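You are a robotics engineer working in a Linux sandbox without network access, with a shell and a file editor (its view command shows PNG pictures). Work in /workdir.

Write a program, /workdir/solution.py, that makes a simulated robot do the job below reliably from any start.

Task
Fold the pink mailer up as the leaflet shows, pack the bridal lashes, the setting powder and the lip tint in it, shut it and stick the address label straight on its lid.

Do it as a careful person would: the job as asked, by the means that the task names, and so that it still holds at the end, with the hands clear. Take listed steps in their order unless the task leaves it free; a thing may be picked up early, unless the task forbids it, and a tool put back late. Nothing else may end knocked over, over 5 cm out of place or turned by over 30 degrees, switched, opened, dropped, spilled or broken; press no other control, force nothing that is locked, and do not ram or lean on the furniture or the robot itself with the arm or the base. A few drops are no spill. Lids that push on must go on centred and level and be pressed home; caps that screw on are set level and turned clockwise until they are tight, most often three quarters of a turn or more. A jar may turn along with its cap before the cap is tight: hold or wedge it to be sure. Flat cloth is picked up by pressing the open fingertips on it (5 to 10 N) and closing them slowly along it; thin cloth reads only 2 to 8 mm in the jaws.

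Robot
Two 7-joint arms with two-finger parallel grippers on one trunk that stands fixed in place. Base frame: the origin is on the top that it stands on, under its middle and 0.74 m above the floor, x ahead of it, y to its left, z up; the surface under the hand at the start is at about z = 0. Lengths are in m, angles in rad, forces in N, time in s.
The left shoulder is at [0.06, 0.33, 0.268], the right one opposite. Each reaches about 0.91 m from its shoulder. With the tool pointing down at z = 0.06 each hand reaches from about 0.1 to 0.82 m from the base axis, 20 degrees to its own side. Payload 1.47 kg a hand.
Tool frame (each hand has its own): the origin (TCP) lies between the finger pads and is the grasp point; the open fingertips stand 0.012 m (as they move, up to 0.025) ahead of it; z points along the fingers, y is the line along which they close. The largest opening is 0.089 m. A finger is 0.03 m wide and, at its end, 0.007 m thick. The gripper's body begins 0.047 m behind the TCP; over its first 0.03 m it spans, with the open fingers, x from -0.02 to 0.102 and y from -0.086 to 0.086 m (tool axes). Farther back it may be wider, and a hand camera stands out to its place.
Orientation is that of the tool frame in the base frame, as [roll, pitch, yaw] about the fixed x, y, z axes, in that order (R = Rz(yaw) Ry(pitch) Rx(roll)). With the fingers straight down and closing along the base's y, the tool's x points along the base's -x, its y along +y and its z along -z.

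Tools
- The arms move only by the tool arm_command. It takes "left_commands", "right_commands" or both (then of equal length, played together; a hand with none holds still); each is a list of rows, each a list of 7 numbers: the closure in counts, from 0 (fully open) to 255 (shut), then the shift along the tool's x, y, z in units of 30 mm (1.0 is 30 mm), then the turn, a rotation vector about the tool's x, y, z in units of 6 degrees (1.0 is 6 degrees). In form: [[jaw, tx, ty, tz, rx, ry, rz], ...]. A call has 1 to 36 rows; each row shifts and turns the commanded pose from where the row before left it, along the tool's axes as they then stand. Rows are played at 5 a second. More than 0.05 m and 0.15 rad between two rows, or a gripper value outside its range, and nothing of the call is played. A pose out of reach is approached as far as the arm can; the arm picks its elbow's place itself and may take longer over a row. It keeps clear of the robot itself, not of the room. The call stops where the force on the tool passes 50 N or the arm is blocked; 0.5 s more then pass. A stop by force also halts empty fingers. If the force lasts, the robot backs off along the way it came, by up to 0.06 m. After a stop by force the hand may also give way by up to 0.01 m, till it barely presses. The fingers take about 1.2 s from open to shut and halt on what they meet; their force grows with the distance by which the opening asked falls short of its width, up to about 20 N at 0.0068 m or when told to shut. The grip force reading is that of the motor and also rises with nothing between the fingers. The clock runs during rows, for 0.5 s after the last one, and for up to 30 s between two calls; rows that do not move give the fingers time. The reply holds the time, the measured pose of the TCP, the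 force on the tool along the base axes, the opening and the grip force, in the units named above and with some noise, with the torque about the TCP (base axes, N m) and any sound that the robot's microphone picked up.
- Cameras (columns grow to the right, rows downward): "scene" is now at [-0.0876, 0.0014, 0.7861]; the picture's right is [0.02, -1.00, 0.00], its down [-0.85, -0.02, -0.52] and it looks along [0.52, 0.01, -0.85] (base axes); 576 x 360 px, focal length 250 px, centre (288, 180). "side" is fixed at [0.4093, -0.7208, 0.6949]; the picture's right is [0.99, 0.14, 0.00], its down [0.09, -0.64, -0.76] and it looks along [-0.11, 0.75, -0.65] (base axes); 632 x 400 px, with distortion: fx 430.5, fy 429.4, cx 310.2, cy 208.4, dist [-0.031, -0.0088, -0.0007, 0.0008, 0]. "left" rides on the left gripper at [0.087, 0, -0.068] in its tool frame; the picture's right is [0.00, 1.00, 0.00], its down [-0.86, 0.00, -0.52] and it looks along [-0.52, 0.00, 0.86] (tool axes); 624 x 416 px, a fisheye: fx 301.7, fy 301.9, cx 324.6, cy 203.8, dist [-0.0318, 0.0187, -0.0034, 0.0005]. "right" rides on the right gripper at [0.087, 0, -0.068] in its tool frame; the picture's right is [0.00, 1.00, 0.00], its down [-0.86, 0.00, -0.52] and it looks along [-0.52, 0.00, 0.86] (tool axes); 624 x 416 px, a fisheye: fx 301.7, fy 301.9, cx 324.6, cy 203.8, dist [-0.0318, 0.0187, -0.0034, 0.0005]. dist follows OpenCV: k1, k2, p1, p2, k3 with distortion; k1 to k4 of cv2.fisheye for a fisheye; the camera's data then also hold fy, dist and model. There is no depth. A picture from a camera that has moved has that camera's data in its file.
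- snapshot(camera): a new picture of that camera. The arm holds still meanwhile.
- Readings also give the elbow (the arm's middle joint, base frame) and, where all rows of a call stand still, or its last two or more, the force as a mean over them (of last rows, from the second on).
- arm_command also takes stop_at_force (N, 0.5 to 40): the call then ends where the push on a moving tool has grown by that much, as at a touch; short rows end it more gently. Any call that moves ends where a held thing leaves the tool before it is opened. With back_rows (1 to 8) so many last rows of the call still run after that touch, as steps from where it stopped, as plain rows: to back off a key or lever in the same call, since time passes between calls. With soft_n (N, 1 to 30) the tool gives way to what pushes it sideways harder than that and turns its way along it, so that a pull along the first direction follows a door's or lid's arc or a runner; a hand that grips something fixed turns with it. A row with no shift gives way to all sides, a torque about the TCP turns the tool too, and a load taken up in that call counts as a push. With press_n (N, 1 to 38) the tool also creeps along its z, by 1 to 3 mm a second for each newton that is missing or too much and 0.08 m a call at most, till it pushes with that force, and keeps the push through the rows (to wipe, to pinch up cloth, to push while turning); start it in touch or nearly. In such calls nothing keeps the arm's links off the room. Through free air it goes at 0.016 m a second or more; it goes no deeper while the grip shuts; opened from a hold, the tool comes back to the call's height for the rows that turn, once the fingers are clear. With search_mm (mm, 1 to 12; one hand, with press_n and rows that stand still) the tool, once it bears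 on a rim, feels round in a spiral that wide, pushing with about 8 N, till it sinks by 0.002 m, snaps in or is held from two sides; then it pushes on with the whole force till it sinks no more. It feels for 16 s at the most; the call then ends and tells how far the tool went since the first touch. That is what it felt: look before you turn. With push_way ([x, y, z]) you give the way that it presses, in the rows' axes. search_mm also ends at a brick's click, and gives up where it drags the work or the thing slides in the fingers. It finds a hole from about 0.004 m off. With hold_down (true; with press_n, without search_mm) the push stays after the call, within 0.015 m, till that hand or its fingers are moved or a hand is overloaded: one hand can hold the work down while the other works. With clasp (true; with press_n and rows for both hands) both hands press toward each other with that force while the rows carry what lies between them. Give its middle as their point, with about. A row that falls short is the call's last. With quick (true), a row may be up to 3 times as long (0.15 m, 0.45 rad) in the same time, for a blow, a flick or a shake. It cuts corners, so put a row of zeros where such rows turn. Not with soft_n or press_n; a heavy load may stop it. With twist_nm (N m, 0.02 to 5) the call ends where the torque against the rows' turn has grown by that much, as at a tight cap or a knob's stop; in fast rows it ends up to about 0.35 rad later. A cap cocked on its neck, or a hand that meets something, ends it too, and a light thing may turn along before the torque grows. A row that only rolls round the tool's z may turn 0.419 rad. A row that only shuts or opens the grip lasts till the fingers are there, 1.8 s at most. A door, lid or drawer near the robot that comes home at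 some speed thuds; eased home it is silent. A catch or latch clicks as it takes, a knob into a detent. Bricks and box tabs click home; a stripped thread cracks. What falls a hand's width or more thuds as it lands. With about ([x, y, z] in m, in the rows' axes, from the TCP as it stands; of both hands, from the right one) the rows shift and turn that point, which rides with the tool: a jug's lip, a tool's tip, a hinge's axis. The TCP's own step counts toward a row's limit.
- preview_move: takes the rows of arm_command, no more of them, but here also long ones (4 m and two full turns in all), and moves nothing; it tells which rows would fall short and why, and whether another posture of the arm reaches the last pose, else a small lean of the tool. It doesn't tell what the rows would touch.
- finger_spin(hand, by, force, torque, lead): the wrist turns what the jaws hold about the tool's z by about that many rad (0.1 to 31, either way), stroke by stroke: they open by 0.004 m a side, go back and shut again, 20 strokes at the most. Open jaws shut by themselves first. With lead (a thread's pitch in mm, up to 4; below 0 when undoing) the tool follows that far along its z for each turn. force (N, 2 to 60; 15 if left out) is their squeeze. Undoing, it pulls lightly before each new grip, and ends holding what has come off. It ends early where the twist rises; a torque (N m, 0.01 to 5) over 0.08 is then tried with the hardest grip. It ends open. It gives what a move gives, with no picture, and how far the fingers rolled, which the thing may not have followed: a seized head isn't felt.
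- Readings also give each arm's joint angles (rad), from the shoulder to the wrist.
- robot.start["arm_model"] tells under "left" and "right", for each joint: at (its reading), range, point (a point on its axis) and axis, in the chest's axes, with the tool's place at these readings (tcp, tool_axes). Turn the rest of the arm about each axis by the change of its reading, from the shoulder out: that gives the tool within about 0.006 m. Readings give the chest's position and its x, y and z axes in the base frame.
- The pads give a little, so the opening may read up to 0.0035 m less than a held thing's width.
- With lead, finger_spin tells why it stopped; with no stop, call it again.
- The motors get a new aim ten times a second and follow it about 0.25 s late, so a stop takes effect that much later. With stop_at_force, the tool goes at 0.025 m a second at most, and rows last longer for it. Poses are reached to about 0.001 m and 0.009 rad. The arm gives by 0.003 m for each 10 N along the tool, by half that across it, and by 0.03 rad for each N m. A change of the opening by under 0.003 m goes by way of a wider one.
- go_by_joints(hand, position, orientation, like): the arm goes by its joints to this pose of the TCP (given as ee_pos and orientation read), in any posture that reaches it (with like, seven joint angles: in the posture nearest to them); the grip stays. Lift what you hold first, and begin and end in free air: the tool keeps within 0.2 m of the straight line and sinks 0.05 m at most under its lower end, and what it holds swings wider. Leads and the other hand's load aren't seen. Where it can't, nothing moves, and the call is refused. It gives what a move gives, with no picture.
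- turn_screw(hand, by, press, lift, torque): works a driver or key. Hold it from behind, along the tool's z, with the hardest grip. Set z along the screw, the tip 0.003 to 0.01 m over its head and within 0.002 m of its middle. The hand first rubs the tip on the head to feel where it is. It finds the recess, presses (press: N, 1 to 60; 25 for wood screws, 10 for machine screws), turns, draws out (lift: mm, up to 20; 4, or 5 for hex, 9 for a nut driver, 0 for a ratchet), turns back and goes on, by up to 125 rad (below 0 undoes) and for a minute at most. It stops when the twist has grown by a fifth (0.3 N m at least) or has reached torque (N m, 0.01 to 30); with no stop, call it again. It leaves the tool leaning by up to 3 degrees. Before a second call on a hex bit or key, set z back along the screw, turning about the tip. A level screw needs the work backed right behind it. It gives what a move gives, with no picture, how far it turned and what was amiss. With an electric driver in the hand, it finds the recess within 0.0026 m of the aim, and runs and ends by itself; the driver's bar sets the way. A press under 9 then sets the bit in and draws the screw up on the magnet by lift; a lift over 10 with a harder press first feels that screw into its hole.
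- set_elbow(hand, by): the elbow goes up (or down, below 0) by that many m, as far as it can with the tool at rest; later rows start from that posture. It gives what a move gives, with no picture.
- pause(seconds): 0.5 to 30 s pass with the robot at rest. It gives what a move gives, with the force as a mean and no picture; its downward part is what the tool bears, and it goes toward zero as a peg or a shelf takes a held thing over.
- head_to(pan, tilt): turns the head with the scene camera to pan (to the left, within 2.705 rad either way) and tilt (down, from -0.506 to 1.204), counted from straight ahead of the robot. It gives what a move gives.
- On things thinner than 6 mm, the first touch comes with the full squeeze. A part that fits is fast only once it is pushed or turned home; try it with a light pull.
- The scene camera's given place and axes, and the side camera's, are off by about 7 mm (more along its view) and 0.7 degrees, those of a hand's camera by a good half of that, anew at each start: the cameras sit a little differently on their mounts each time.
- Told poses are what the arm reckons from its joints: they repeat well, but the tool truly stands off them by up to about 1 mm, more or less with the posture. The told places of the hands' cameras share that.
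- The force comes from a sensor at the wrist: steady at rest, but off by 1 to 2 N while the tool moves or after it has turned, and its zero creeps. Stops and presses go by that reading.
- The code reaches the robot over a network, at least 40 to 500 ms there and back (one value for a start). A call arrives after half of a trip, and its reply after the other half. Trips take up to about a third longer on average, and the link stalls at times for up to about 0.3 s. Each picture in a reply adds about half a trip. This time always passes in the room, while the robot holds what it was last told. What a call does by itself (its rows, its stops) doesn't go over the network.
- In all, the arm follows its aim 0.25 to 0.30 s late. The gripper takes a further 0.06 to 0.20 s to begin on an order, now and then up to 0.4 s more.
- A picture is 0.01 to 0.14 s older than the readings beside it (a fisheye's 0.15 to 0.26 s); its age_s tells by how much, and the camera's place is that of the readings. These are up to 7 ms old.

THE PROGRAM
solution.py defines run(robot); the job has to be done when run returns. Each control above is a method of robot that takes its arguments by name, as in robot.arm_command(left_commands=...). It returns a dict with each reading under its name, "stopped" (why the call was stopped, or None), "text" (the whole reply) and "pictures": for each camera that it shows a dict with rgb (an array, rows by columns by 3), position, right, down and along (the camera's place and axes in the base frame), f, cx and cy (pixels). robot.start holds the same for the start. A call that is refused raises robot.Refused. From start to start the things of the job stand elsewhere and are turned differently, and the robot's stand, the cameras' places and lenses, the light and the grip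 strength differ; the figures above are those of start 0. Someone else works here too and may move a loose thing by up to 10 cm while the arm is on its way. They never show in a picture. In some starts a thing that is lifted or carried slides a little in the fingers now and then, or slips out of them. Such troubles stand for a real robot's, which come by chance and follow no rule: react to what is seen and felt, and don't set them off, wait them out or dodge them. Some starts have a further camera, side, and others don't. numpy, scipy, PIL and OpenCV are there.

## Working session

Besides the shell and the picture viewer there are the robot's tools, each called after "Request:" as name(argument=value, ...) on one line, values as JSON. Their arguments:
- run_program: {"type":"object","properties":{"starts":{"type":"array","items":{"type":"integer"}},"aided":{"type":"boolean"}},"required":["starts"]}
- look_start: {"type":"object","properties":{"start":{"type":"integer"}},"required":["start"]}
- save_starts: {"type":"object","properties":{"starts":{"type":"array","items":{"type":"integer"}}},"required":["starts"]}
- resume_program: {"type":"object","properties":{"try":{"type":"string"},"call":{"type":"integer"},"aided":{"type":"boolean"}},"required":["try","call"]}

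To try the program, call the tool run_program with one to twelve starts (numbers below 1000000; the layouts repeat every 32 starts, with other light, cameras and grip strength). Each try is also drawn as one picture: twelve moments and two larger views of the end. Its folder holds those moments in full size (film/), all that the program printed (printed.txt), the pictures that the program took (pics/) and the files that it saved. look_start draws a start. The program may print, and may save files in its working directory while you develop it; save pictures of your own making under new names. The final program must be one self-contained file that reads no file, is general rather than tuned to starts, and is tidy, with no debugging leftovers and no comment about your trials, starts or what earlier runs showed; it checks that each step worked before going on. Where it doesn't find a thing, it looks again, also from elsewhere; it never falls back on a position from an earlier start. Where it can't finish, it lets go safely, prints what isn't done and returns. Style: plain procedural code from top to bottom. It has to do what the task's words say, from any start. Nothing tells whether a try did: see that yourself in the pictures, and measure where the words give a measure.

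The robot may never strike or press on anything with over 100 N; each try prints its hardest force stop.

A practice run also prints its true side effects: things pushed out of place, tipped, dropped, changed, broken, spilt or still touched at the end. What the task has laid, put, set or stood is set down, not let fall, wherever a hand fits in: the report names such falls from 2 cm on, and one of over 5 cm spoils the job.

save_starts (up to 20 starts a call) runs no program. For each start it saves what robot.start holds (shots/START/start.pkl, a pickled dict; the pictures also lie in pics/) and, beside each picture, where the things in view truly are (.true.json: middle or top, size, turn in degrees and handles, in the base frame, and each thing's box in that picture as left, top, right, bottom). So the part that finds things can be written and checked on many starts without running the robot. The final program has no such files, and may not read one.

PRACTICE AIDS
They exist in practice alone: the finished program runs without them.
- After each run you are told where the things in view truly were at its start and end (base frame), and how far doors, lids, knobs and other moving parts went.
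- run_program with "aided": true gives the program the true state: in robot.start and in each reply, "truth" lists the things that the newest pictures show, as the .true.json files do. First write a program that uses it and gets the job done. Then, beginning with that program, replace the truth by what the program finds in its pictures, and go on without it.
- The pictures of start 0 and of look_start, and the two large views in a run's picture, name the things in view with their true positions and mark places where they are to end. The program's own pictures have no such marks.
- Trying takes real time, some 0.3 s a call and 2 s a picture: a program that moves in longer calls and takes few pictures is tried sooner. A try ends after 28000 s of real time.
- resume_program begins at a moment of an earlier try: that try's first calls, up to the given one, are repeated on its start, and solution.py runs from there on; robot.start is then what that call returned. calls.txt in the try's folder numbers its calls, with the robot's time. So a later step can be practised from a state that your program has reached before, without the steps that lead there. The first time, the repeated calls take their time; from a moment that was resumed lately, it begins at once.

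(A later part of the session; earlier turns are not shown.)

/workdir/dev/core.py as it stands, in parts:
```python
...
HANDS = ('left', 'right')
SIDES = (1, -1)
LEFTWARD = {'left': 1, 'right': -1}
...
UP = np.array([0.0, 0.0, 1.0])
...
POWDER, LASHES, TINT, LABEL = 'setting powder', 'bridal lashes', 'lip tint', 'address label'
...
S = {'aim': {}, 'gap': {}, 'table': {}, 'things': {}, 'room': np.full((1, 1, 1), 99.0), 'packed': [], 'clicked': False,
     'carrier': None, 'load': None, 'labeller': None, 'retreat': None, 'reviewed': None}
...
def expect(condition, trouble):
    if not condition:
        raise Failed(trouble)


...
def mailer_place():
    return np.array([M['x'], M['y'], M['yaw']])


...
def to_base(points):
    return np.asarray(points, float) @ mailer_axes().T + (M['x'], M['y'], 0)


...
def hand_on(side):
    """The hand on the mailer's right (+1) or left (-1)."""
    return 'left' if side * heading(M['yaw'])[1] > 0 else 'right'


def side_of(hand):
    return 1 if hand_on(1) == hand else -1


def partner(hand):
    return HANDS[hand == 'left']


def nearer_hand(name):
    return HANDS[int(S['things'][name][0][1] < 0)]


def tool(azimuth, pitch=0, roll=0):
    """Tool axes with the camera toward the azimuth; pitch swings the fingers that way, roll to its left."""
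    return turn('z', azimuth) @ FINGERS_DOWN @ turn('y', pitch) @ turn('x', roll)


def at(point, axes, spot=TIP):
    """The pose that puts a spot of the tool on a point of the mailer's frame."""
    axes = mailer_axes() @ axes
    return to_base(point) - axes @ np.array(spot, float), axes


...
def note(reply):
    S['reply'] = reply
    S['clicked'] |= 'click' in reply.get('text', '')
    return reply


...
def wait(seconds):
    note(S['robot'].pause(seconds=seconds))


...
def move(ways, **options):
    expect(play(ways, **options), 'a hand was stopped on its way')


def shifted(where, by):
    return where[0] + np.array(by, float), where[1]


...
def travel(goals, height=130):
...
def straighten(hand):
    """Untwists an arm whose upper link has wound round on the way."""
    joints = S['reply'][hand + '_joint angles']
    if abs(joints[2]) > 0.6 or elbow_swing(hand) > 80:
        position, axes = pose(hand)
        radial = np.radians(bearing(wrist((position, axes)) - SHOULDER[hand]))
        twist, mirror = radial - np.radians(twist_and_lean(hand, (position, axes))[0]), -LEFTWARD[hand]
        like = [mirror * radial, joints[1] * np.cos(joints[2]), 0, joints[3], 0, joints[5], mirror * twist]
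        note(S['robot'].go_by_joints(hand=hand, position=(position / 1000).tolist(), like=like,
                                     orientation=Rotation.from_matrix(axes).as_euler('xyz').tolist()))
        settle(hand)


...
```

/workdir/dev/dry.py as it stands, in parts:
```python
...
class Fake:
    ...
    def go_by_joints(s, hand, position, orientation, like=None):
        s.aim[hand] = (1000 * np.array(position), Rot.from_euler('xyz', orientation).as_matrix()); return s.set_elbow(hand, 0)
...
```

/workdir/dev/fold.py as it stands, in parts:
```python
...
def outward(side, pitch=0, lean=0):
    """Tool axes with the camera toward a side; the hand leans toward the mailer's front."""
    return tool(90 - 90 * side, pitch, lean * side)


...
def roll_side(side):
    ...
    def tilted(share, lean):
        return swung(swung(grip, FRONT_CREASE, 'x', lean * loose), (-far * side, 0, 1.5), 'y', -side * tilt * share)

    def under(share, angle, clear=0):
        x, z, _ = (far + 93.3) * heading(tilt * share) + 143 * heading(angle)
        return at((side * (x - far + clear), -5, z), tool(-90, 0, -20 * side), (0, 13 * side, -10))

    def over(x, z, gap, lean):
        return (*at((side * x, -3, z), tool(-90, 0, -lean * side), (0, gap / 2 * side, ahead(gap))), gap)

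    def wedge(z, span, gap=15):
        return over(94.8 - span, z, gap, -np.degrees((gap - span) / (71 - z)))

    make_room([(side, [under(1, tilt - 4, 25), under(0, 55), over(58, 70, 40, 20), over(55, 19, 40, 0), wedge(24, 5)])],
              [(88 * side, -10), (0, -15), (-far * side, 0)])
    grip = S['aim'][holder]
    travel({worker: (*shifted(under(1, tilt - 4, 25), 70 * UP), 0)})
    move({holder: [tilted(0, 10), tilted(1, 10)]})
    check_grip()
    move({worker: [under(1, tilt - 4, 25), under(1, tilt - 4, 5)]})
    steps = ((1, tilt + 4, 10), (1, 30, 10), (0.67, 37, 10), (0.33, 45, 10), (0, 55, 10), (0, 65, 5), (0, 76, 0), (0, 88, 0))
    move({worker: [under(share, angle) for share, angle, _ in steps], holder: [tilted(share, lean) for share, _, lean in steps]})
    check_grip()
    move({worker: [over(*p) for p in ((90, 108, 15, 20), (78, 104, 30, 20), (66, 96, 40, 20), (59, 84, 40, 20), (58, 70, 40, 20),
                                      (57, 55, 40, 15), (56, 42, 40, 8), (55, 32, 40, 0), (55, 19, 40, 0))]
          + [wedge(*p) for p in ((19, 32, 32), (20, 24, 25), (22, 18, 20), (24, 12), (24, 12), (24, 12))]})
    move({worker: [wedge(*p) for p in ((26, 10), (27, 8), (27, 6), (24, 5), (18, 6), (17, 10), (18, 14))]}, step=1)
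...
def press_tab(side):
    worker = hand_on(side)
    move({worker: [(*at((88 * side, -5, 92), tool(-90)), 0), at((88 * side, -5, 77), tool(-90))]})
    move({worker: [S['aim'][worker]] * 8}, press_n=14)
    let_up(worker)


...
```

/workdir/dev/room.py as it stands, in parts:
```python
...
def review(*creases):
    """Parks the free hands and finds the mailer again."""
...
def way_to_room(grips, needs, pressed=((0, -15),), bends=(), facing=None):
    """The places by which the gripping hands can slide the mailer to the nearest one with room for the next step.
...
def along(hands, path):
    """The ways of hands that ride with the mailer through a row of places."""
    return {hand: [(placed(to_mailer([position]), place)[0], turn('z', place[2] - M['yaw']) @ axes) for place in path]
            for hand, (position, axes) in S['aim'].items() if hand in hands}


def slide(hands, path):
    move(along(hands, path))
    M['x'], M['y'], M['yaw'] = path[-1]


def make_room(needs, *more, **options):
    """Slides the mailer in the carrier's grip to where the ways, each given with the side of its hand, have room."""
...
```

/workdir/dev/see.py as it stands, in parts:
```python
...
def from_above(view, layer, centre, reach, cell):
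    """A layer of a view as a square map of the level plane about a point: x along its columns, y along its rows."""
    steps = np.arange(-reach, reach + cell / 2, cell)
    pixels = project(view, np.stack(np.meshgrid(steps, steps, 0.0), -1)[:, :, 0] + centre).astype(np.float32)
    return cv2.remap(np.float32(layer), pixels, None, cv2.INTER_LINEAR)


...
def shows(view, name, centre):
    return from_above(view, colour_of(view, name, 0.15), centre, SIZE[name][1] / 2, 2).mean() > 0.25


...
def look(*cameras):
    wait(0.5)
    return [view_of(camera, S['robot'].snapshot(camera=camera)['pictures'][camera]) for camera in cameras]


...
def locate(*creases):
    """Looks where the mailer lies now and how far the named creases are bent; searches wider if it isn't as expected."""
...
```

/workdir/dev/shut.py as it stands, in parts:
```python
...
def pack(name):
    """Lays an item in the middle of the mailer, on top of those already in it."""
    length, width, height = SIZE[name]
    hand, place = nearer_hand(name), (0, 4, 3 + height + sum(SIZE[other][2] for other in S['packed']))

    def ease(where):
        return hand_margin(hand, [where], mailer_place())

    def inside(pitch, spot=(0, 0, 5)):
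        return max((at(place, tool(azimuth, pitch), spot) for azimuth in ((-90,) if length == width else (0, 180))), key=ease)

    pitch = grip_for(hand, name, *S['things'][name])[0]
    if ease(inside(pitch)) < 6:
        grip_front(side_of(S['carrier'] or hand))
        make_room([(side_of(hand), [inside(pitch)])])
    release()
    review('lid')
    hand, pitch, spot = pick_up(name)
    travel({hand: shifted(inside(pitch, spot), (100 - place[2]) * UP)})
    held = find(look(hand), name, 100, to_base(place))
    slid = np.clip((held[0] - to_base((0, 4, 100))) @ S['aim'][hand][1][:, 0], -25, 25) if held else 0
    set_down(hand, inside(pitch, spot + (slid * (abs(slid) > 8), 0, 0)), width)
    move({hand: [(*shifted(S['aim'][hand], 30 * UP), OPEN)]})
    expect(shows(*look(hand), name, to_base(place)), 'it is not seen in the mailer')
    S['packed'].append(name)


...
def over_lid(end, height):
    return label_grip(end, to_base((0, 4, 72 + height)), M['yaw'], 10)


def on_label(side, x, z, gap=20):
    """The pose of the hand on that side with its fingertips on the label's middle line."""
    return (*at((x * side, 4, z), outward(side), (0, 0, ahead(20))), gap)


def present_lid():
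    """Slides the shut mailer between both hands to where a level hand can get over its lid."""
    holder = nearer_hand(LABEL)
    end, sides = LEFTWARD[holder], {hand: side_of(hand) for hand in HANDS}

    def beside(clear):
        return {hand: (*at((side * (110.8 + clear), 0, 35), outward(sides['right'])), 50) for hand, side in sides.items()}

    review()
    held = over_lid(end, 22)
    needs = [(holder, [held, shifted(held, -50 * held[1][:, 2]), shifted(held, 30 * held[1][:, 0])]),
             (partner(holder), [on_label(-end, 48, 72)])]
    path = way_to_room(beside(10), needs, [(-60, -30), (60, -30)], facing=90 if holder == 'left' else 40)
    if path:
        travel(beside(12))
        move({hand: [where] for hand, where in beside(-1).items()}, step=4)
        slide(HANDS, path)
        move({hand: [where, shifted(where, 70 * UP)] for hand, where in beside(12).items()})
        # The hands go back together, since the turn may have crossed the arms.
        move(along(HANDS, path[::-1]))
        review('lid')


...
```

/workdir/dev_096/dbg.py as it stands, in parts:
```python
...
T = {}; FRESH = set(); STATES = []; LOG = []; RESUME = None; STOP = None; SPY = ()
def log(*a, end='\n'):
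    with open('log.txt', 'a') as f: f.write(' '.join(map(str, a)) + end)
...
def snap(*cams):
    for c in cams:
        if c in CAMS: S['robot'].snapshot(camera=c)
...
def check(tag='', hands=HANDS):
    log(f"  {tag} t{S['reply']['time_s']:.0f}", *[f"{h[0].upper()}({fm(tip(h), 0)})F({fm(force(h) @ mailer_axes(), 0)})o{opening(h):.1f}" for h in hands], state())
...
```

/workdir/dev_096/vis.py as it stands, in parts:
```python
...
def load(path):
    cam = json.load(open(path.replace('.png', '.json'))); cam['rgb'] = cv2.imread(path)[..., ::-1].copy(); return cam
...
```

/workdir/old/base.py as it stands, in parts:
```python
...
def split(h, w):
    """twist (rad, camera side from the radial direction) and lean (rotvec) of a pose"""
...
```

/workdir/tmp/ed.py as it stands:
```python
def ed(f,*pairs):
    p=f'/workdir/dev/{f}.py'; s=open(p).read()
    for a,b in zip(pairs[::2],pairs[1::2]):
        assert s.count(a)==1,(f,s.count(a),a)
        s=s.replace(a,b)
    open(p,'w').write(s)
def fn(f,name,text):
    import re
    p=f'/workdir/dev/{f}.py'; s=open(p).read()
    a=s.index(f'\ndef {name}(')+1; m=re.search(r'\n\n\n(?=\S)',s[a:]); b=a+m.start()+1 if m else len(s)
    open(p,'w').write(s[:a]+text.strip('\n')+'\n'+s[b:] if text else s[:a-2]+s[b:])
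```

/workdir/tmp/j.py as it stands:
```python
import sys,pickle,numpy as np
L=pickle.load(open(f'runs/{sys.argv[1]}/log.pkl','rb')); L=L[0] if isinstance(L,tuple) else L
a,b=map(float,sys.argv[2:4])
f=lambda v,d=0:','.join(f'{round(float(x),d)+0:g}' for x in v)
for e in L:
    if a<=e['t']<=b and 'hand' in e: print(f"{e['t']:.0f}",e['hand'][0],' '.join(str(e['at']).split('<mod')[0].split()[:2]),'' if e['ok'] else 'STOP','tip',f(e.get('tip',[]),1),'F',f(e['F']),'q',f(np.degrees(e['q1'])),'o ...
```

View /workdir/tmp/o.png

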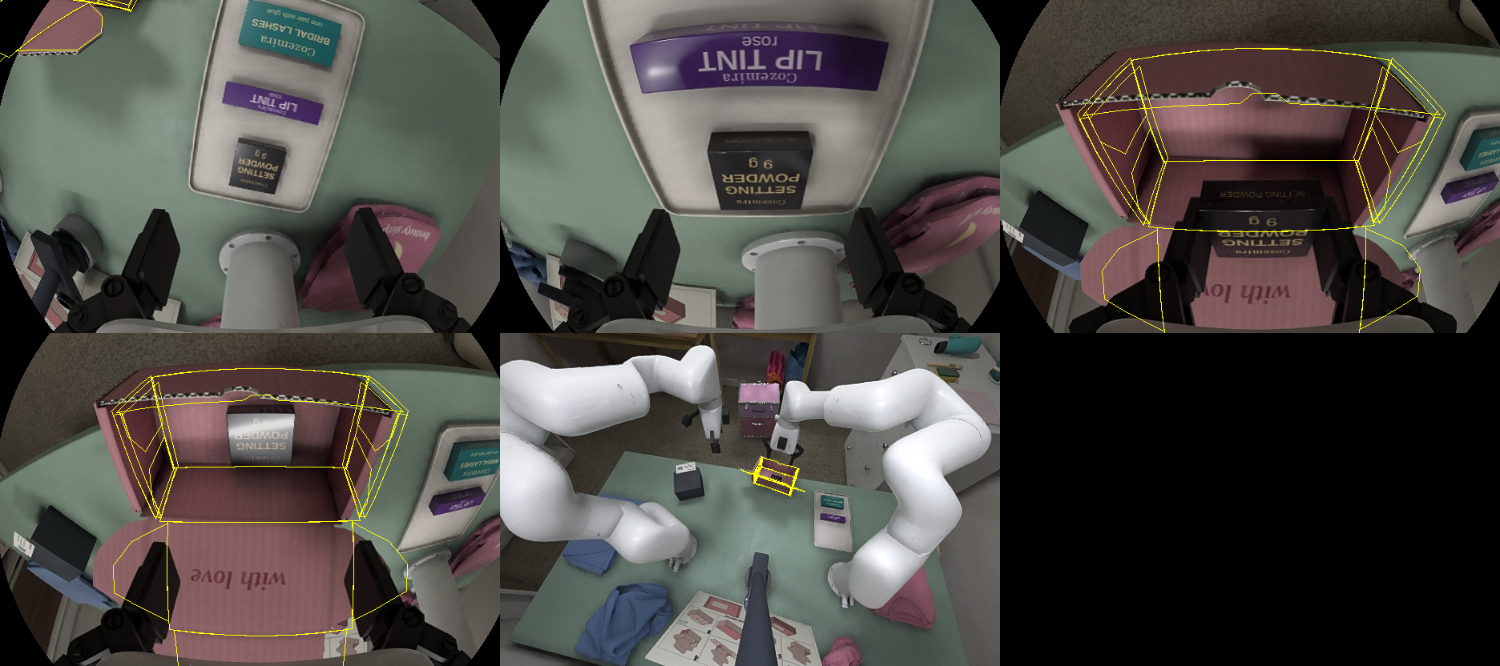

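```bash
cd /workdir && cat > tmp/sh.py <<'E'
# sh.py RUNPREFIX...: shifts of the mailer between what was believed and what was then seen, per step
import sys,pickle,glob,numpy as np,collections
D=collections.defaultdict(list)
for p in sys.argv[1:]:
  for r in sorted(glob.glob(f'runs/{p}_*')):
    L,St=pickle.load(open(f'{r}/log.pkl','rb')); last=''
    for e in L:
        if e['kind']=='play' and not any(w in e['at'] for w in('park','let_up')): last=[w.split(':')[0] for w in e['at'].split() if w.split(':')[0] not in('travel','let_go','nudge','<module>','_run_code','_run_module_as_main')][0]
        if e['kind']=='loc':
            b,a=e['before'],e['after']; d=(complex(a['x']-b['x'],a['y']-b['y']))*np.exp(-1j*np.radians(b['yaw']))
            st=[s[0] for s in St if s[1]<e['t']][-1]
            D[st,last].append((r.split('start')[1],d,a['yaw']-b['yaw']))
for k,v in D.items():
    big=[f"{s}:{d.real:.0f},{d.imag:.0f},{y:.0f}" for s,d,y in v if abs(d)>7 or abs(y)>4]
    print(k,len(v),*big)
E
python3 tmp/sh.py 097 099
```

```text
('raise the front wall', 'look_from') 15
('raise the front wall', 'raise_flap') 24
('crease the back wall', 'slide') 24
('crease the back wall', 'lever_back') 15
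('raise the back wall', 'slide') 23
('raise the back wall', 'push_back') 23 6:-5,-5,-2 7:-5,-6,-1 9:5,-5,1 11:5,-5,1 16:-5,-6,-1 29:7,-10,1 8:-6,-11,-1
('lock one side', 'slide') 51
('lock one side', 'press_tab') 24
('lock the other side', 'release') 23
('lock the other side', 'slide') 33
('lock the other side', 'press_tab') 22
('pack the setting powder', 'release') 22
('pack the bridal lashes', 'pack') 21 1:23,-14,-0 12:10,-2,-4
('pack the lip tint', 'pack') 21 22:25,-5,-6 5:16,-3,-5 12:14,-3,-2 21:20,-5,-6
('fold one wing', 'pack') 21 12:10,-5,-3
('fold one wing', 'slide') 20
('fold one wing', 'fold_wing') 21
('fold the other wing', 'release') 21
('fold the other wing', 'slide') 21
('fold the other wing', 'fold_wing') 21
('bend the tuck flap', 'bend_tuck') 13
('shut the lid', 'slide') 20
('shut the lid', 'close_lid') 21 7:-2,38,-15
('make room for the label', 'present_lid') 20 0:-1,-14,-1 18:-0,-8,0 22:-0,-9,-2 3:1,-7,-1 7:1,15,0 12:-0,-16,-1 29:1,34,-8 5:-0,-10,-2 8:1,9,-1
('raise the back wall', 'withdraw') 2
('fold one wing', 'withdraw') 5 10:18,-0,2
('crease the back wall', 'look_from') 9
('crease the back wall', 'raise_flap') 9
('crease the front wall', 'slide') 9
('crease the front wall', 'release') 9
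('raise the back wall', 'release') 9
('pack the setting powder', 'slide') 1
('fold the other wing', 'withdraw') 2 11:11,-26,18 11:7,-15,11
('bend the tuck flap', 'slide') 8
('bend the tuck flap', 'withdraw') 2
('lock one side', 'withdraw') 1
('shut the lid', 'bend_tuck') 10
('lock the other side', 'withdraw') 2
('pack the setting powder', 'withdraw') 2 15:15,-3,-3
```

```bash
cd /workdir && sed -n '/fold one wing/,/fold the other/p' runs/099_start29/log.txt | cut -c1-200; python3 tmp/j.py 099_start29 705 790 | cut -c1-200; sed -n '/make room for the label/,$p' runs/099_start29/log.txt | cut -c1-200; ls runs/099_start29/film | head -20
```

```text
# fold one wing t705.5
  loc t713 (321,-149,-78) tf=6/5 lwt=85/90 liw=94/90 d=-1.9,-1.2,0.3 b0.8 0s
  room fold_wing:1199 321,-149,-78 -60 -> 331,-119,-103 14,12
  loc t724 (335,-120,-103) fw=90/90 bw=83/86 lwt=85/90 liw=94/90 d=-0.5,-5.2,-1.4 b1.5 0s
  FAIL the wing was not caught fold_wing:1208 <module>:74
  at fail t741 L(-1,-56,40)F(0,0,-1)o2.7 R(149,65,117)F(0,0,0)o72.0 fw=90/90 bw=91/86 lwt=85/90 liw=94/90 rwt=86/90 rlw=15/0 d=-1.4,-5.4,-1.4
  loc t752 (331,-118,-105) tf=5/5 lwt=85/90 liw=94/90 rwt=86/90 rlw=15/0 d=-0.7,-0.8,1.3 b2.2 1s
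  room fold_wing:1199 331,-118,-105 14 -> 331,-118,-100 14,2
  loc t780 (334,-120,-106) fw=90/90 bw=83/86 l=-9/-11 lwt=85/90 liw=95/90 rwt=86/90 d=-0.5,-4.7,0.7 b1.2 1s
# fold the other wing t780.1
712 l travel:283 park:580  tip -244.4,49.6,235 F -1,0,-1 q 69,-28,-24,135,-12,71,142 o88.8
717 l travel:283 grip_front:788  tip -16.4,-50.8,86.8 F -1,0,-1 q 78,8,-12,136,19,17,152 o24.4
719 l grip_front:790 fold_wing:1198  tip -0.4,-51.4,39.2 F -1,0,0 q 79,18,-11,133,30,12,143 o2.7
723 l slide:731 make_room:744  tip -50.4,-31,39.5 F 0,0,-1 q 61,12,1,136,41,20,101 o2.7
728 r travel:283 fold_wing:1200  tip 187.8,129.3,63.1 F 0,0,0 q 6,27,-34,122,47,87,60 o55.6
732 r fold_wing:1203  tip 59,79.6,103.3 F -1,0,0 q 19,9,-27,136,53,76,74 o0.0
741 r fold_wing:1206  tip 148.7,64.9,116.8 F 0,0,0 q 11,5,-34,138,42,82,70 o72.0
743 l withdraw:1388  tip -12.6,-56.4,87.7 F -1,0,-1 q 61,4,-2,138,31,27,109 o23.9
744 r withdraw:1388  tip 169.1,77.4,153.8 F 0,0,0 q 10,3,-35,133,38,88,73 o72.0
747 l travel:283 park:580  tip -244.6,-54.5,235.5 F -1,0,0 q 47,-27,-9,137,-5,69,130 o88.8
750 r travel:283 park:580  tip 243.4,56.7,235.2 F 0,0,0 q 7,-40,-12,145,-8,75,90 o88.8
756 l travel:283 grip_front:788  tip -17.8,-52.1,84.7 F 0,0,-1 q 61,4,-3,138,32,29,105 o23.9
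758 l grip_front:790 fold_wing:1198  tip 0.6,-51.2,40.4 F -1,0,-1 q 60,12,1,136,40,21,99 o2.7
763 r travel:283 fold_wing:1200  tip 186.2,122.2,102.1 F 0,0,1 q 29,-10,-56,150,44,57,48 o56.1
767 r fold_wing:1203  tip 59.1,60.2,112.8 F -3,-1,5 q 38,-26,-39,164,51,37,65 o7.6
776 r fold_wing:1206  tip 148.7,41,115.1 F 0,0,1 q 16,-35,-41,168,30,49,65 o72.5
779 r travel:283 park:580  tip 241,66.2,235.7 F 0,0,0 q 3,-41,-8,146,-6,75,88 o88.4
783 l let_go:762 release:769  tip -14.9,-55.8,82.5 F 0,0,-1 q 60,4,-2,138,34,27,104 o23.9
785 l travel:283 park:580  tip -241.4,-66.2,235.4 F -1,0,-1 q 46,-27,-9,137,-4,70,129 o88.8
790 r travel:283 grip_front:788  tip 16.9,-51.2,86.1 F 0,1,1 q 31,-34,11,173,37,29,115 o23.9
# make room for the label t911.1
  room <module>:74 317,120,-92 -383 -> 267,-40,28 12,68
  loc t953 (251,-10,21) fw=89/90 bw=91/90 l=91/92 tf=89/90 rwt=81/90 riw=98/90 rlw=102/90 d=0.8,1.4,0.2 b0.9 1s
# take the label t953.0
  elbow t960 right -41,-95,-40,167,-47,100,50 -> -60,-81,-31,169,-35,84,34
  REFUSED go_by_joints it found no way there; nothing moved straighten:299 sight:1106 take_label:1316 <module>:74
  elbow t966 right -20,-61,26,151,22,87,77 -> -1,-56,14,153,11,83,91
  elbow t972 right -35,-100,-40,166,-50,105,54 -> -57,-83,-32,169,-37,86,37
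  find addres ('23,-496,287', '-1.2,-0.2,-0.1,0')
  find addres None
# lay the label on t994.3
  line -0.8,1.1 ('-0.2,1.8,105,1.2,18', [0.093, 0.118]) fw=89/90 bw=91/90 l=91/92 tf=89/90 lwt=80/90 liw=100/90 llw=102/90 rwt=81/90 rlw=102/90 d=0.8,1.4,0.2
# press the label down t1015.8
  line 2.4,-2.7 ('-5.4,4.8,70,-1.8,3', [0.069, 0.071]) fw=89/90 bw=91/90 l=92/92 tf=88/90 lwt=80/90 rwt=81/90 riw=98/90 rlw=102/90 d=-0.2,1.8,-0.8
# clear the hands t1039.2
00_0s.png
01_70s.png
02_125s.png
03_238s.png
04_391s.png
05_499s.png
06_596s.png
07_677s.png
08_781s.png
09_862s.png
10_912s.png
11_1044s.png
```

```bash
cd /workdir && cp -r dev dev_099 && cat > tmp/e.py <<'E'
exec(open('tmp/ed.py').read())
ed('shut', "(100 - place[2]) * UP)})", "(100 - place[2]) * UP)}, 185)",
 """    expect(shows(*look(hand), name, to_base(place)), 'it is not seen in the mailer')
""", """    view, = look(hand)
    expect(shows(view, name, to_base(place)) or from_above(view, view['pink'], to_base(place), width / 2, 2).mean() < 0.6,
           'it is not seen in the mailer')
""", "beside(-1).items()", "beside(-2.5).items()",
"""    wait(7)
    pinched""", """    wait(3)
    pinched""")
ed('fold', """    make_room([(side, [under(1, tilt - 4, 25), under(0, 55), over(58, 70, 40, 20), over(55, 19, 40, 0), wedge(24, 5)])],
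              [(88 * side, -10), (0, -15), (-far * side, 0)])
""", """    grip = S['aim'][holder]
    make_room([(side, [under(1, tilt - 4, 25), under(0, 55), over(58, 70, 40, 20), over(55, 19, 40, 0), wedge(24, 5)]),
               (-side, [grip, tilted(1, 10)])], [(88 * side, -10), (0, -15), (-far * side, 0)])
""")
ed('core', """        note(S['robot'].go_by_joints(hand=hand, position=(position / 1000).tolist(), like=like,
                                     orientation=Rotation.from_matrix(axes).as_euler('xyz').tolist()))
""", """        with suppress(S['robot'].Refused):
            note(S['robot'].go_by_joints(hand=hand, position=(position / 1000).tolist(), like=like,
                                         orientation=Rotation.from_matrix(axes).as_euler('xyz').tolist()))
""")
E
cat tmp/ed.py; python3 tmp/e.py; cat > tmp/x.py <<'E'
def present_lid():
    review(); check('before')
    for z in (68, 66):
        travel({hand_on(side): (*at((88 * side, -5, 92), outward(side, 0), (-8, 0, 25)), 0) for side in SIDES})
        move({hand_on(side): [at((88 * side, -5, 77), outward(side), (-8, 0, 25))] for side in SIDES})
        move({hand_on(side): [at((88 * side, -5, z), outward(side), (-8, 0, 25))] * 3 for side in SIDES}, step=3)
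        snap('scene', 'side', 'left', 'right'); check('pressed'); log({n: round(T[n]['now']) for n in T if 'wall top' in n})
        wait(5)
        move({hand_on(side): [at((88 * side, -5, 92), outward(side), (-8, 0, 25))] for side in SIDES})
        review('lid'); log({n: round(T[n]['now']) for n in T if 'wall top' in n})
        wait(20); locate(); log({n: round(T[n]['now']) for n in T if 'wall top' in n})
    for side in SIDES:
        travel({hand_on(side): (*at((88 * side, -5, 92), tool(-90)), 0)})
        press_tab(side)
        review('lid'); log({n: round(T[n]['now']) for n in T if 'wall top' in n})
    wait(20); locate(); log({n: round(T[n]['now']) for n in T if 'wall top' in n})
E
python3 dev/mk.py "from=099_start27:make room" "stop=take the label" extra=tmp/x.py
```

```text
def ed(f,*pairs):
    p=f'/workdir/dev/{f}.py'; s=open(p).read()
    for a,b in zip(pairs[::2],pairs[1::2]):
        assert s.count(a)==1,(f,s.count(a),a)
        s=s.replace(a,b)
    open(p,'w').write(s)
def fn(f,name,text):
    import re
    p=f'/workdir/dev/{f}.py'; s=open(p).read()
    a=s.index(f'\ndef {name}(')+1; m=re.search(r'\n\n\n(?=\S)',s[a:]); b=a+m.start()+1 if m else len(s)
    open(p,'w').write(s[:a]+text.strip('\n')+'\n'+s[b:] if text else s[:a-2]+s[b:])
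resume 099_start27 call 326 ('make room for the label', 584.6) ['325 583.5 s arm_command', '326 584.6 s pause', '327 584.6 s snapshot', '328 584.7 s snapshot', '329 584.8 s snapshot']
```

Request:
resume_program(try="099_start27", call=326, aided=true)

```text
start 27: the program ran to its end; ended at 714 s after 69 calls; force stops 0; side effects: none; picture: runs/100_start27/film.png
truly, at the start (base frame, m): pink mailer middle [0.237, -0.061, 0.002], turned 73.0 degrees; bridal lashes middle [0.293, -0.497, 0.013], turned -8.0 degrees; pink mailer inside top [0.233, -0.06, 0.003], turned 73.0 degrees; setting powder middle [0.316, -0.342, 0.013], turned -8.0 degrees; lip tint middle [0.304, -0.42, 0.014], turned -8.0 degrees; address label middle [0.283, 0.34, 0.076], turned 102.0 degrees; folded pyjama top middle [0.025, -0.572, 0.031], turned 90.0 degrees; pink mailer right front ear middle [0.35, 0.022, 0.002], turned to -0.0 degrees (shut 90.0, open 0.0); folded pyjama top middle [0.028, -0.566, 0.01], turned 89.0 degrees; pink mailer front wall middle [0.319, -0.086, 0.002], turned to 0.0 degrees (shut 90.0, open 0.0); pink mailer right outer wall middle [0.274, 0.061, 0.002], turned to -0.0 degrees (shut 90.0, open 0.0); pink mailer right wall top middle [0.285, 0.098, 0.002], turned to -0.0 degrees (shut 90.0, open 0.0); pink mailer right inner wall middle [0.295, 0.133, 0.002], turned to -0.0 degrees (shut 90.0, open 0.0); pink mailer left front ear middle [0.285, -0.194, 0.002], turned to -0.0 degrees (shut 90.0, open 0.0); pink mailer right back ear middle [0.188, 0.071, 0.002], turned to 0.0 degrees (shut 90.0, open 0.0); pink mailer back wall middle [0.154, -0.036, 0.002], turned to -0.0 degrees (shut 90.0, open 0.0)
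truly, at the end (base frame, m): address label middle [0.283, 0.34, 0.076], turned 102.0 degrees; pink mailer right wall top middle [0.378, 0.053, 0.071], turned to 86.9 degrees (shut 90.0, open 0.0); pink mailer left wall top middle [0.363, -0.126, 0.07], turned to 93.3 degrees (shut 90.0, open 0.0); pink mailer right outer wall middle [0.378, 0.057, 0.036], turned to 89.6 degrees (shut 90.0, open 0.0); pink mailer left outer wall middle [0.363, -0.13, 0.036], turned to 89.6 degrees (shut 90.0, open 0.0); pink mailer right lid wing middle [0.375, 0.04, 0.045], turned to 102.3 degrees (shut 90.0, open 0.0); pink mailer left lid wing middle [0.363, -0.113, 0.045], turned to 102.2 degrees (shut 90.0, open 0.0); pink mailer right inner wall middle [0.377, 0.05, 0.037], turned to 92.5 degrees (shut 90.0, open 0.0); pink mailer left inner wall middle [0.363, -0.123, 0.037], turned to 86.1 degrees (shut 90.0, open 0.0); label feeder middle [0.224, 0.327, 0.038], turned 102.0 degrees; order tray middle [0.305, -0.418, 0.006], turned -8.0 degrees; pink mailer lid middle [0.37, -0.036, 0.07], turned to 89.5 degrees (shut 90.0, open 0.0); pink mailer back wall middle [0.32, -0.032, 0.036], turned to 91.1 degrees (shut 90.0, open 0.0); pink mailer front wall middle [0.422, -0.041, 0.036], turned to 89.2 degrees (shut 90.0, open 0.0)
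truly, parts that move: pink mailer right front ear turns from 90 (shut) to 0 (open) degrees: -0 at the start, -4.3 to 163.6 on the way, 90 at the end; pink mailer front wall turns from 90 (shut) to 0 (open) degrees: 0 at the start, 0 to 136.9 on the way, 89.2 at the end; pink mailer right outer wall turns from 90 (shut) to 0 (open) degrees: -0 at the start, -0 to 90.4 on the way, 89.6 at the end; pink mailer right wall top turns from 90 (shut) to 0 (open) degrees: -0 at the start, -0 to 87 on the way, 86.9 at the end; pink mailer right inner wall turns from 90 (shut) to 0 (open) degrees: -0 at the start, -0 to 106.3 on the way, 92.5 at the end; pink mailer left front ear turns from 90 (shut) to 0 (open) degrees: -0 at the start, -4.3 to 166.6 on the way, 90 at the end; pink mailer right back ear turns from 90 (shut) to 0 (open) degrees: 0 at the start, -49.9 to 162.2 on the way, 89.7 at the end; pink mailer back wall turns from 90 (shut) to 0 (open) degrees: -0 at the start, -0 to 153.8 on the way, 91.1 at the end
```

```bash
cd /workdir; cat runs/100_start27/log.txt | cut -c1-220
```

```text
# find the things t584.6
# make room for the label t584.6
  loc t586 (370,-36,85) lwt=79/90 liw=100/90 llw=102/90 rwt=80/90 riw=100/90 rlw=102/90 d=-1,1.7,0.1 b0.3 0s
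  before t586 L(248,23,235)F(1,3,3)o88.9 R(-250,-23,235)F(0,0,0)o88.6 lwt=79/90 liw=100/90 llw=102/90 rwt=80/90 riw=100/90 rlw=102/90 d=-1,1.7,0.1
  pressed t591 L(95,-6,72)F(2,7,12)o0.0 R(-95,-6,72)F(-1,3,8)o0.0 fw=89/90 bw=91/90 l=90/89 lwt=81/90 liw=98/90 llw=102/90 rwt=81/90 riw=98/90 rlw=102/90 d=-1,1.7,0.1
{'right wall top': 81, 'left wall top': 81}
  loc t603 (371,-36,85) fw=89/90 bw=91/90 l=90/89 lwt=81/90 liw=98/90 llw=102/90 rwt=81/90 riw=98/90 rlw=102/90 b0.3 1s
{'right wall top': 81, 'left wall top': 81}
  loc t626 (371,-36,85) fw=89/90 bw=91/90 l=90/89 lwt=81/90 liw=98/90 llw=102/90 rwt=81/90 riw=98/90 rlw=102/90 b0.3 0s
{'right wall top': 81, 'left wall top': 81}
  pressed t632 L(95,-6,72)F(2,6,13)o0.0 R(-95,-4,71)F(-1,6,13)o0.0 fw=89/90 bw=91/90 l=90/89 llw=102/90 rwt=86/90 rlw=102/90 d=-0.1,1.5,0.1
{'right wall top': 86, 'left wall top': 88}
  loc t644 (371,-36,85) fw=89/90 bw=91/90 l=90/89 llw=102/90 rlw=102/90 d=0.2,2,-0.0 b0.3 1s
{'right wall top': 87, 'left wall top': 88}
  loc t666 (371,-36,85) fw=89/90 bw=91/90 l=90/89 llw=102/90 rlw=102/90 b0.3 0s
{'right wall top': 87, 'left wall top': 88}
  loc t679 (371,-36,85) fw=89/90 bw=91/90 l=90/89 llw=102/90 rlw=102/90 b0.3 1s
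{'right wall top': 87, 'left wall top': 88}
  loc t691 (372,-36,85) fw=89/90 bw=91/90 l=90/88 liw=86/90 llw=102/90 rlw=102/90 b0.8 0s
{'right wall top': 87, 'left wall top': 93}
  loc t714 (372,-36,85) fw=89/90 bw=91/90 l=90/88 liw=86/90 llw=102/90 rlw=102/90 b0.3 0s
{'right wall top': 87, 'left wall top': 93}
  stop t714 L(248,21,235)F(1,3,3)o88.9 R(-250,-20,235)F(0,0,0)o88.9 fw=89/90 bw=91/90 l=90/88 liw=86/90 llw=102/90 rlw=102/90
```

```bash
cd /workdir && cat > tmp/e.py <<'E'
exec(open('tmp/ed.py').read())
fn('shut','present_lid','''
def present_lid():
    """Slides the shut mailer between both hands to where a level hand can get over its lid, and presses its sides home again."""
    holder = nearer_hand(LABEL)
    end, sides = LEFTWARD[holder], {hand: side_of(hand) for hand in HANDS}

    def at_sides(x, z, gap=50):
        return {hand: (*at((side * x, 0, z), outward(sides['right'])), gap) for hand, side in sides.items()}

    def both(*stations, step=45):
        move({hand: [at_sides(*station)[hand] for station in stations] for hand in HANDS}, step=step)

    review()
    held = over_lid(end, 22)
    needs = [(holder, [held, shifted(held, -50 * held[1][:, 2]), shifted(held, 30 * held[1][:, 0])]),
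             (partner(holder), [on_label(-end, 48, 72)])]
    path = way_to_room(at_sides(121, 35), needs, [(-60, -30), (60, -30)], facing=90 if holder == 'left' else 40) or [mailer_place()]
    travel(at_sides(123, 35))
    both((108.5, 35), step=4)
    slide(HANDS, path)
    both((123, 35), (123, 100), (97, 100, 0), (97, 80, 0))
    both((97, 64, 0), step=3)
    wait(3)
    both((97, 100, 0), (123, 105, 0))
    # The hands go back together, since the turn may have crossed the arms.
    move(along(HANDS, path[::-1]))
    review('lid')
''')
E
python3 tmp/e.py; python3 dev/mk.py; cat tmp/dd.sh; W=400 tmp/dd.sh 11 9 23 29 14 17
```

```text
#!/bin/bash
# dd.sh LAYOUTS: dry runs, two at a time
cd /workdir; export OMP_NUM_THREADS=1 OPENBLAS_NUM_THREADS=1
printf '%s\n' "$@" | xargs -P2 -I{} sh -c 'python3 dev/dry.py {} > tmp/dry_{}.txt 2>&1'
for l in "$@"; do grep -v "cpu" tmp/dry_$l.txt | cut -c1-${W:-520}; done
11 edge inf t710 lift_l[146,-144,-89:1]{l1.0reach1 r0.1room2 card7} lever_[256,-84,-104:3]{card4 r2.0reach4 r4.0room9} push_b[216,-74,-119:-1]{card-1 r0.18room1 r3.0tw5} fold_e[296,116,-94:0]{r0.6reach-0 r0.5j70 r0.0room0} right_[286,56,-134:13] roll_s[356,126,-104:12] fold_e[346,136,-104:12] roll_s[456,296,-109:11] fold_w[316,136,-104:11] fold_w[11] bend_t[346,176,-89:14] close_[246,-34,-84:12] p
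    
9 edge inf t707 lift_l[168,-146,-94:6] lever_[268,-76,-104:12] push_b[238,-76,-119:6] fold_e[318,124,-89:3]{r0.5j73 r0.4j74 r0.0room5} right_[288,54,-134:12] roll_s[358,114,-104:13] fold_e[358,114,-99:12] roll_s[358,-86,-79:12] fold_w[328,-116,-94:14] fold_w[328,-116,-89:14] bend_t[318,4,-109:12] close_[308,4,-94:12] presen[268,-36,31:12] 
     l.bend_t137:jump=97 l.let_go16:j5=188 l.bend_t142:j5=215
23 edge inf t717 lift_l[162,-149,-93:3]{l1.0reach4 r0.1room4 r2.0room5} lever_[242,-79,-108:0]{r1.0room-1 card1 r2.0reach3} push_b[222,-79,-123:0]{r0.18room0 card0 r3.0tw3} fold_e[302,121,-98:-1]{r0.5j7-1 r0.4j7-1 r0.6reach2} right_[222,-19,-128:12] roll_s[352,201,-103:11] fold_e[12] roll_s[442,301,-108:10] fold_w[302,91,-103:11] fold_w[12] bend_t[342,191,-88:11] close_[232,-29,-83:12] presen[242,
     r.grip_f44:j4=178 r.make_r173:j4=178 l.roll_s315:j4=178 l.roll_s319:j4=178 l.set_do42:jump=77 l.bend_t140:jump=65
29 edge inf t704 lift_l[147,-141,-87:2]{l1.0reach2 card3 r2.0room6} lever_[257,-81,-107:5] push_b[217,-81,-122:0]{card1 r0.18room3 r3.0tw3} fold_e[317,119,-97:0]{r0.5j7-0 r0.4j70 r0.0room1} right_[267,29,-132:11] roll_s[357,109,-102:12] fold_e[357,109,-97:14] roll_s[347,-111,-82:12] fold_w[337,-111,-102:12] fold_w[317,-91,-87:14] bend_t[277,-71,-117:8] close_[267,-61,-92:12] presen[267,-41,28:11] 
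    
14 edge 435 t500 lever_[372,1,91:13] push_b[382,1,81:12] fold_e[402,81,86:14] right_[14] roll_s[14] fold_e[392,1,76:12] roll_s[12] fold_w[402,-9,101:14] fold_w[402,-69,76:13] bend_t[14] close_[372,-69,86:14] presen[332,-29,106:14] 
    
17 edge 485 t503 lever_[413,43,104:12] push_b[393,53,94:12] fold_e[403,103,84:13] right_[14] roll_s[14] fold_e[443,53,79:12] roll_s[14] fold_w[443,53,99:14] fold_w[453,23,74:14] bend_t[14] close_[423,23,89:14] presen[373,63,109:13] 
    
```

Request:
run_program(starts=[11,15,14,17,26,28,30,31,55,41,38,52], aided=true)

```text
start 11: the program ran to its end; ended at 1114 s after 485 calls; force stops 0; side effects: none; picture: runs/101_start11/film.png
truly, at the start (base frame, m): pink mailer middle [0.076, -0.174, 0.002], turned -89.0 degrees; bridal lashes middle [0.025, 0.19, 0.013], turned -90.0 degrees; pink mailer inside top [0.08, -0.174, 0.003], turned -89.0 degrees; setting powder middle [0.181, 0.19, 0.013], turned -90.0 degrees; lip tint middle [0.103, 0.19, 0.014], turned -90.0 degrees; address label middle [-0.003, -0.468, 0.076], turned -106.0 degrees; leaflet middle [0.533, -0.137, 0.133], turned -85.0 degrees; pink mailer tuck flap middle [0.327, -0.169, 0.002], turned to -0.0 degrees (shut 90.0, open 0.0); pink mailer left lid wing middle [0.243, -0.063, 0.002], turned to 0.0 degrees (shut 90.0, open 0.0); pink mailer lid middle [0.246, -0.17, 0.002], turned to -0.0 degrees (shut 90.0, open 0.0); pink mailer right lid wing middle [0.248, -0.278, 0.002], turned to 0.0 degrees (shut 90.0, open 0.0); shorts middle [0.608, -0.531, 0.028], its own corners (two of the hem, then the upper outer ends) [[0.533, -0.539, 0.001], [0.623, -0.438, 0.002], [0.573, -0.481, 0.023], [0.707, -0.492, 0.001]], the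 middle of its top edge [0.669, -0.477, 0.017], 20% lying open; pink mailer left back ear middle [0.158, -0.059, 0.002], turned to 0.0 degrees (shut 90.0, open 0.0); pink mailer back wall middle [0.162, -0.172, 0.002], turned to -0.0 degrees (shut 90.0, open 0.0); pink mailer right back ear middle [0.162, -0.285, 0.002], turned to 0.0 degrees (shut 90.0, open 0.0); label feeder middle [0.056, -0.485, 0.038], turned -106.0 degrees
truly, at the end (base frame, m): pink mailer middle [0.253, -0.025, 0.002], turned 33.0 degrees; bridal lashes middle [0.253, -0.017, 0.029], turned -147.0 degrees; pink mailer inside top [0.251, -0.021, 0.003], turned 33.0 degrees; setting powder middle [0.246, -0.015, 0.012], turned -59.0 degrees; lip tint middle [0.253, -0.017, 0.047], turned -147.0 degrees; address label middle [0.246, -0.026, 0.07], turned 32.0 degrees; pink mailer right wall top middle [0.329, 0.024, 0.071], turned to 89.6 degrees (shut 90.0, open 0.0); pink mailer right back ear middle [0.313, 0.048, 0.034], turned to 89.5 degrees (shut 90.0, open 0.0); pink mailer left wall top middle [0.177, -0.074, 0.071], turned to 89.5 degrees (shut 90.0, open 0.0); pink mailer right lid wing middle [0.317, 0.019, 0.043], turned to 100.6 degrees (shut 90.0, open 0.0); pink mailer front wall middle [0.281, -0.068, 0.036], turned to 89.1 degrees (shut 90.0, open 0.0); pink mailer right outer wall middle [0.331, 0.026, 0.036], turned to 89.6 degrees (shut 90.0, open 0.0); pink mailer right inner wall middle [0.325, 0.022, 0.037], turned to 89.8 degrees (shut 90.0, open 0.0); folded pyjama top middle [0.325, 0.423, 0.031], turned -90.0 degrees; pink mailer tuck flap middle [0.279, -0.066, 0.035], turned to 88.1 degrees (shut 90.0, open 0.0); order tray middle [0.105, 0.19, 0.006], turned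 -90.0 degrees
truly, parts that move: pink mailer tuck flap turns from 90 (shut) to 0 (open) degrees: -0 at the start, -25.7 to 114.6 on the way, 88.1 at the end; pink mailer left lid wing turns from 90 (shut) to 0 (open) degrees: 0 at the start, 0 to 172 on the way, 100 at the end; pink mailer lid turns from 90 (shut) to 0 (open) degrees: -0 at the start, -68.9 to 91.5 on the way, 91.5 at the end; pink mailer right lid wing turns from 90 (shut) to 0 (open) degrees: 0 at the start, 0 to 172 on the way, 100.6 at the end; pink mailer left back ear turns from 90 (shut) to 0 (open) degrees: 0 at the start, -52.7 to 162.9 on the way, 89.5 at the end; pink mailer back wall turns from 90 (shut) to 0 (open) degrees: -0 at the start, -0.1 to 154.5 on the way, 91.1 at the end; pink mailer right back ear turns from 90 (shut) to 0 (open) degrees: 0 at the start, -28.4 to 163.4 on the way, 89.5 at the end; pink mailer right inner wall turns from 90 (shut) to 0 (open) degrees: -0 at the start, -0 to 103.1 on the way, 89.8 at the end
The mailer is folded, packed, shut and labelled.

start 15: the program ran to its end; ended at 732 s after 383 calls; force stops 0; side effects: none; picture: runs/101_start15/film.png
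truly, at the start (base frame, m): pink mailer middle [0.312, 0.064, 0.002], turned 109.0 degrees; bridal lashes middle [0.375, -0.29, 0.013], turned 90.0 degrees; pink mailer inside top [0.308, 0.063, 0.003], turned 109.0 degrees; setting powder middle [0.219, -0.29, 0.013], turned 90.0 degrees; lip tint middle [0.297, -0.29, 0.014], turned 90.0 degrees; address label middle [0.39, 0.41, 0.076], turned 114.0 degrees; pink mailer left inner wall middle [0.378, -0.127, 0.002], turned to -0.0 degrees (shut 90.0, open 0.0); pink mailer left wall top middle [0.366, -0.092, 0.002], turned to -0.0 degrees (shut 90.0, open 0.0); pink mailer left outer wall middle [0.354, -0.057, 0.002], turned to -0.0 degrees (shut 90.0, open 0.0); order tray middle [0.295, -0.29, 0.006], turned 90.0 degrees; pink mailer left front ear middle [0.429, -0.014, 0.002], turned to -0.0 degrees (shut 90.0, open 0.0); pink mailer front wall middle [0.393, 0.092, 0.002], turned to 0.0 degrees (shut 90.0, open 0.0); pink mailer left back ear middle [0.269, -0.07, 0.002], turned to 0.0 degrees (shut 90.0, open 0.0); pink mailer right front ear middle [0.355, 0.199, 0.002], turned to -0.0 degrees (shut 90.0, open 0.0); pink mailer right outer wall middle [0.27, 0.185, 0.002], turned to -0.0 degrees (shut 90.0, open 0.0); pink mailer right wall top middle [0.258, 0.221, 0.002], turned to -0.0 degrees (shut 90.0, open 0.0)
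truly, at the end (base frame, m): pink mailer middle [0.371, -0.007, 0.002], turned 113.0 degrees; bridal lashes middle [0.368, -0.009, 0.029], turned 113.0 degrees; pink mailer inside top [0.368, -0.009, 0.003], turned 113.0 degrees; setting powder middle [0.362, -0.01, 0.012], turned 113.0 degrees; lip tint middle [0.368, -0.009, 0.047], turned 113.0 degrees; address label middle [0.365, -0.002, 0.07], turned 114.0 degrees; pink mailer left wall top middle [0.407, -0.09, 0.071], turned to 90.8 degrees (shut 90.0, open 0.0); pink mailer right wall top middle [0.336, 0.075, 0.071], turned to 89.4 degrees (shut 90.0, open 0.0); label feeder middle [0.335, 0.385, 0.038], turned 114.0 degrees; order tray middle [0.295, -0.29, 0.006], turned 90.0 degrees; pink mailer right front ear middle [0.363, 0.087, 0.035], turned to 89.7 degrees (shut 90.0, open 0.0); pink mailer left back ear middle [0.381, -0.101, 0.034], turned to 89.8 degrees (shut 90.0, open 0.0); pink mailer left outer wall middle [0.409, -0.093, 0.036], turned to 89.6 degrees (shut 90.0, open 0.0); pink mailer right outer wall middle [0.334, 0.078, 0.036], turned to 89.6 degrees (shut 90.0, open 0.0); pink mailer left lid wing middle [0.4, -0.079, 0.043], turned to 100.1 degrees (shut 90.0, open 0.0); pink mailer left inner wall middle [0.406, -0.087, 0.037], turned to 88.7 degrees (shut 90.0, open 0.0)
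truly, parts that move: pink mailer left inner wall turns from 90 (shut) to 0 (open) degrees: -0 at the start, -0 to 105.4 on the way, 88.7 at the end; pink mailer left wall top turns from 90 (shut) to 0 (open) degrees: -0 at the start, -0 to 91.9 on the way, 90.8 at the end; pink mailer left outer wall turns from 90 (shut) to 0 (open) degrees: -0 at the start, -0 to 90.4 on the way, 89.6 at the end; pink mailer left front ear turns from 90 (shut) to 0 (open) degrees: -0 at the start, -2.7 to 157.3 on the way, 89.7 at the end; pink mailer front wall turns from 90 (shut) to 0 (open) degrees: 0 at the start, 0 to 135.9 on the way, 89.1 at the end; pink mailer left back ear turns from 90 (shut) to 0 (open) degrees: 0 at the start, -69.6 to 167.2 on the way, 89.8 at the end; pink mailer right front ear turns from 90 (shut) to 0 (open) degrees: -0 at the start, -2.7 to 165.1 on the way, 89.7 at the end; pink mailer right outer wall turns from 90 (shut) to 0 (open) degrees: -0 at the start, -0 to 90.4 on the way, 89.6 at the end
The mailer is folded, packed, shut and labelled.

start 14: the program ran to its end; ended at 798 s after 387 calls; force stops 0; side effects: none; picture: runs/101_start14/film.png
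truly, at the start (base frame, m): pink mailer middle [0.222, -0.029, 0.002], turned 116.0 degrees; bridal lashes middle [0.273, -0.323, 0.013], turned -168.0 degrees; pink mailer inside top [0.219, -0.03, 0.003], turned 116.0 degrees; setting powder middle [0.306, -0.475, 0.013], turned -168.0 degrees; lip tint middle [0.29, -0.399, 0.014], turned -168.0 degrees; address label middle [0.288, 0.357, 0.076], turned 108.0 degrees; pink mailer left front ear middle [0.347, -0.093, 0.002], turned to -0.0 degrees (shut 90.0, open 0.0); pink mailer front wall middle [0.299, 0.009, 0.002], turned to 0.0 degrees (shut 90.0, open 0.0); pink mailer left outer wall middle [0.278, -0.144, 0.002], turned to -0.0 degrees (shut 90.0, open 0.0); pink mailer right front ear middle [0.249, 0.11, 0.002], turned to -0.0 degrees (shut 90.0, open 0.0); pink mailer left wall top middle [0.295, -0.178, 0.002], turned to -0.0 degrees (shut 90.0, open 0.0); folded pyjama top middle [0.025, -0.572, 0.031], turned 90.0 degrees; pink mailer left inner wall middle [0.311, -0.211, 0.002], turned to -0.0 degrees (shut 90.0, open 0.0); folded pyjama top middle [0.028, -0.566, 0.01], turned 89.0 degrees; pink mailer right outer wall middle [0.166, 0.087, 0.002], turned to -0.0 degrees (shut 90.0, open 0.0); pink mailer left back ear middle [0.195, -0.167, 0.002], turned to 0.0 degrees (shut 90.0, open 0.0)
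truly, at the end (base frame, m): pink mailer middle [0.325, -0.033, 0.002], turned 105.0 degrees; bridal lashes middle [0.323, -0.034, 0.029], turned -75.0 degrees; pink mailer inside top [0.321, -0.034, 0.003], turned 105.0 degrees; setting powder middle [0.317, -0.035, 0.012], turned -75.0 degrees; lip tint middle [0.322, -0.035, 0.047], turned -75.0 degrees; address label middle [0.319, -0.028, 0.07], turned 106.0 degrees; pink mailer right wall top middle [0.301, 0.054, 0.07], turned to 91.7 degrees (shut 90.0, open 0.0); pink mailer left wall top middle [0.348, -0.12, 0.07], turned to 91.0 degrees (shut 90.0, open 0.0); label feeder middle [0.23, 0.339, 0.038], turned 108.0 degrees; pink mailer right front ear middle [0.33, 0.062, 0.035], turned to 89.5 degrees (shut 90.0, open 0.0); pink mailer right outer wall middle [0.301, 0.058, 0.036], turned to 89.6 degrees (shut 90.0, open 0.0); pink mailer left back ear middle [0.321, -0.127, 0.034], turned to 90.0 degrees (shut 90.0, open 0.0); pink mailer left outer wall middle [0.349, -0.123, 0.036], turned to 89.6 degrees (shut 90.0, open 0.0); pink mailer right inner wall middle [0.302, 0.051, 0.037], turned to 87.7 degrees (shut 90.0, open 0.0); pink mailer right lid wing middle [0.303, 0.042, 0.043], turned to 100.1 degrees (shut 90.0, open 0.0); pink mailer left lid wing middle [0.343, -0.107, 0.044], turned to 102.5 degrees (shut 90.0, open 0.0)
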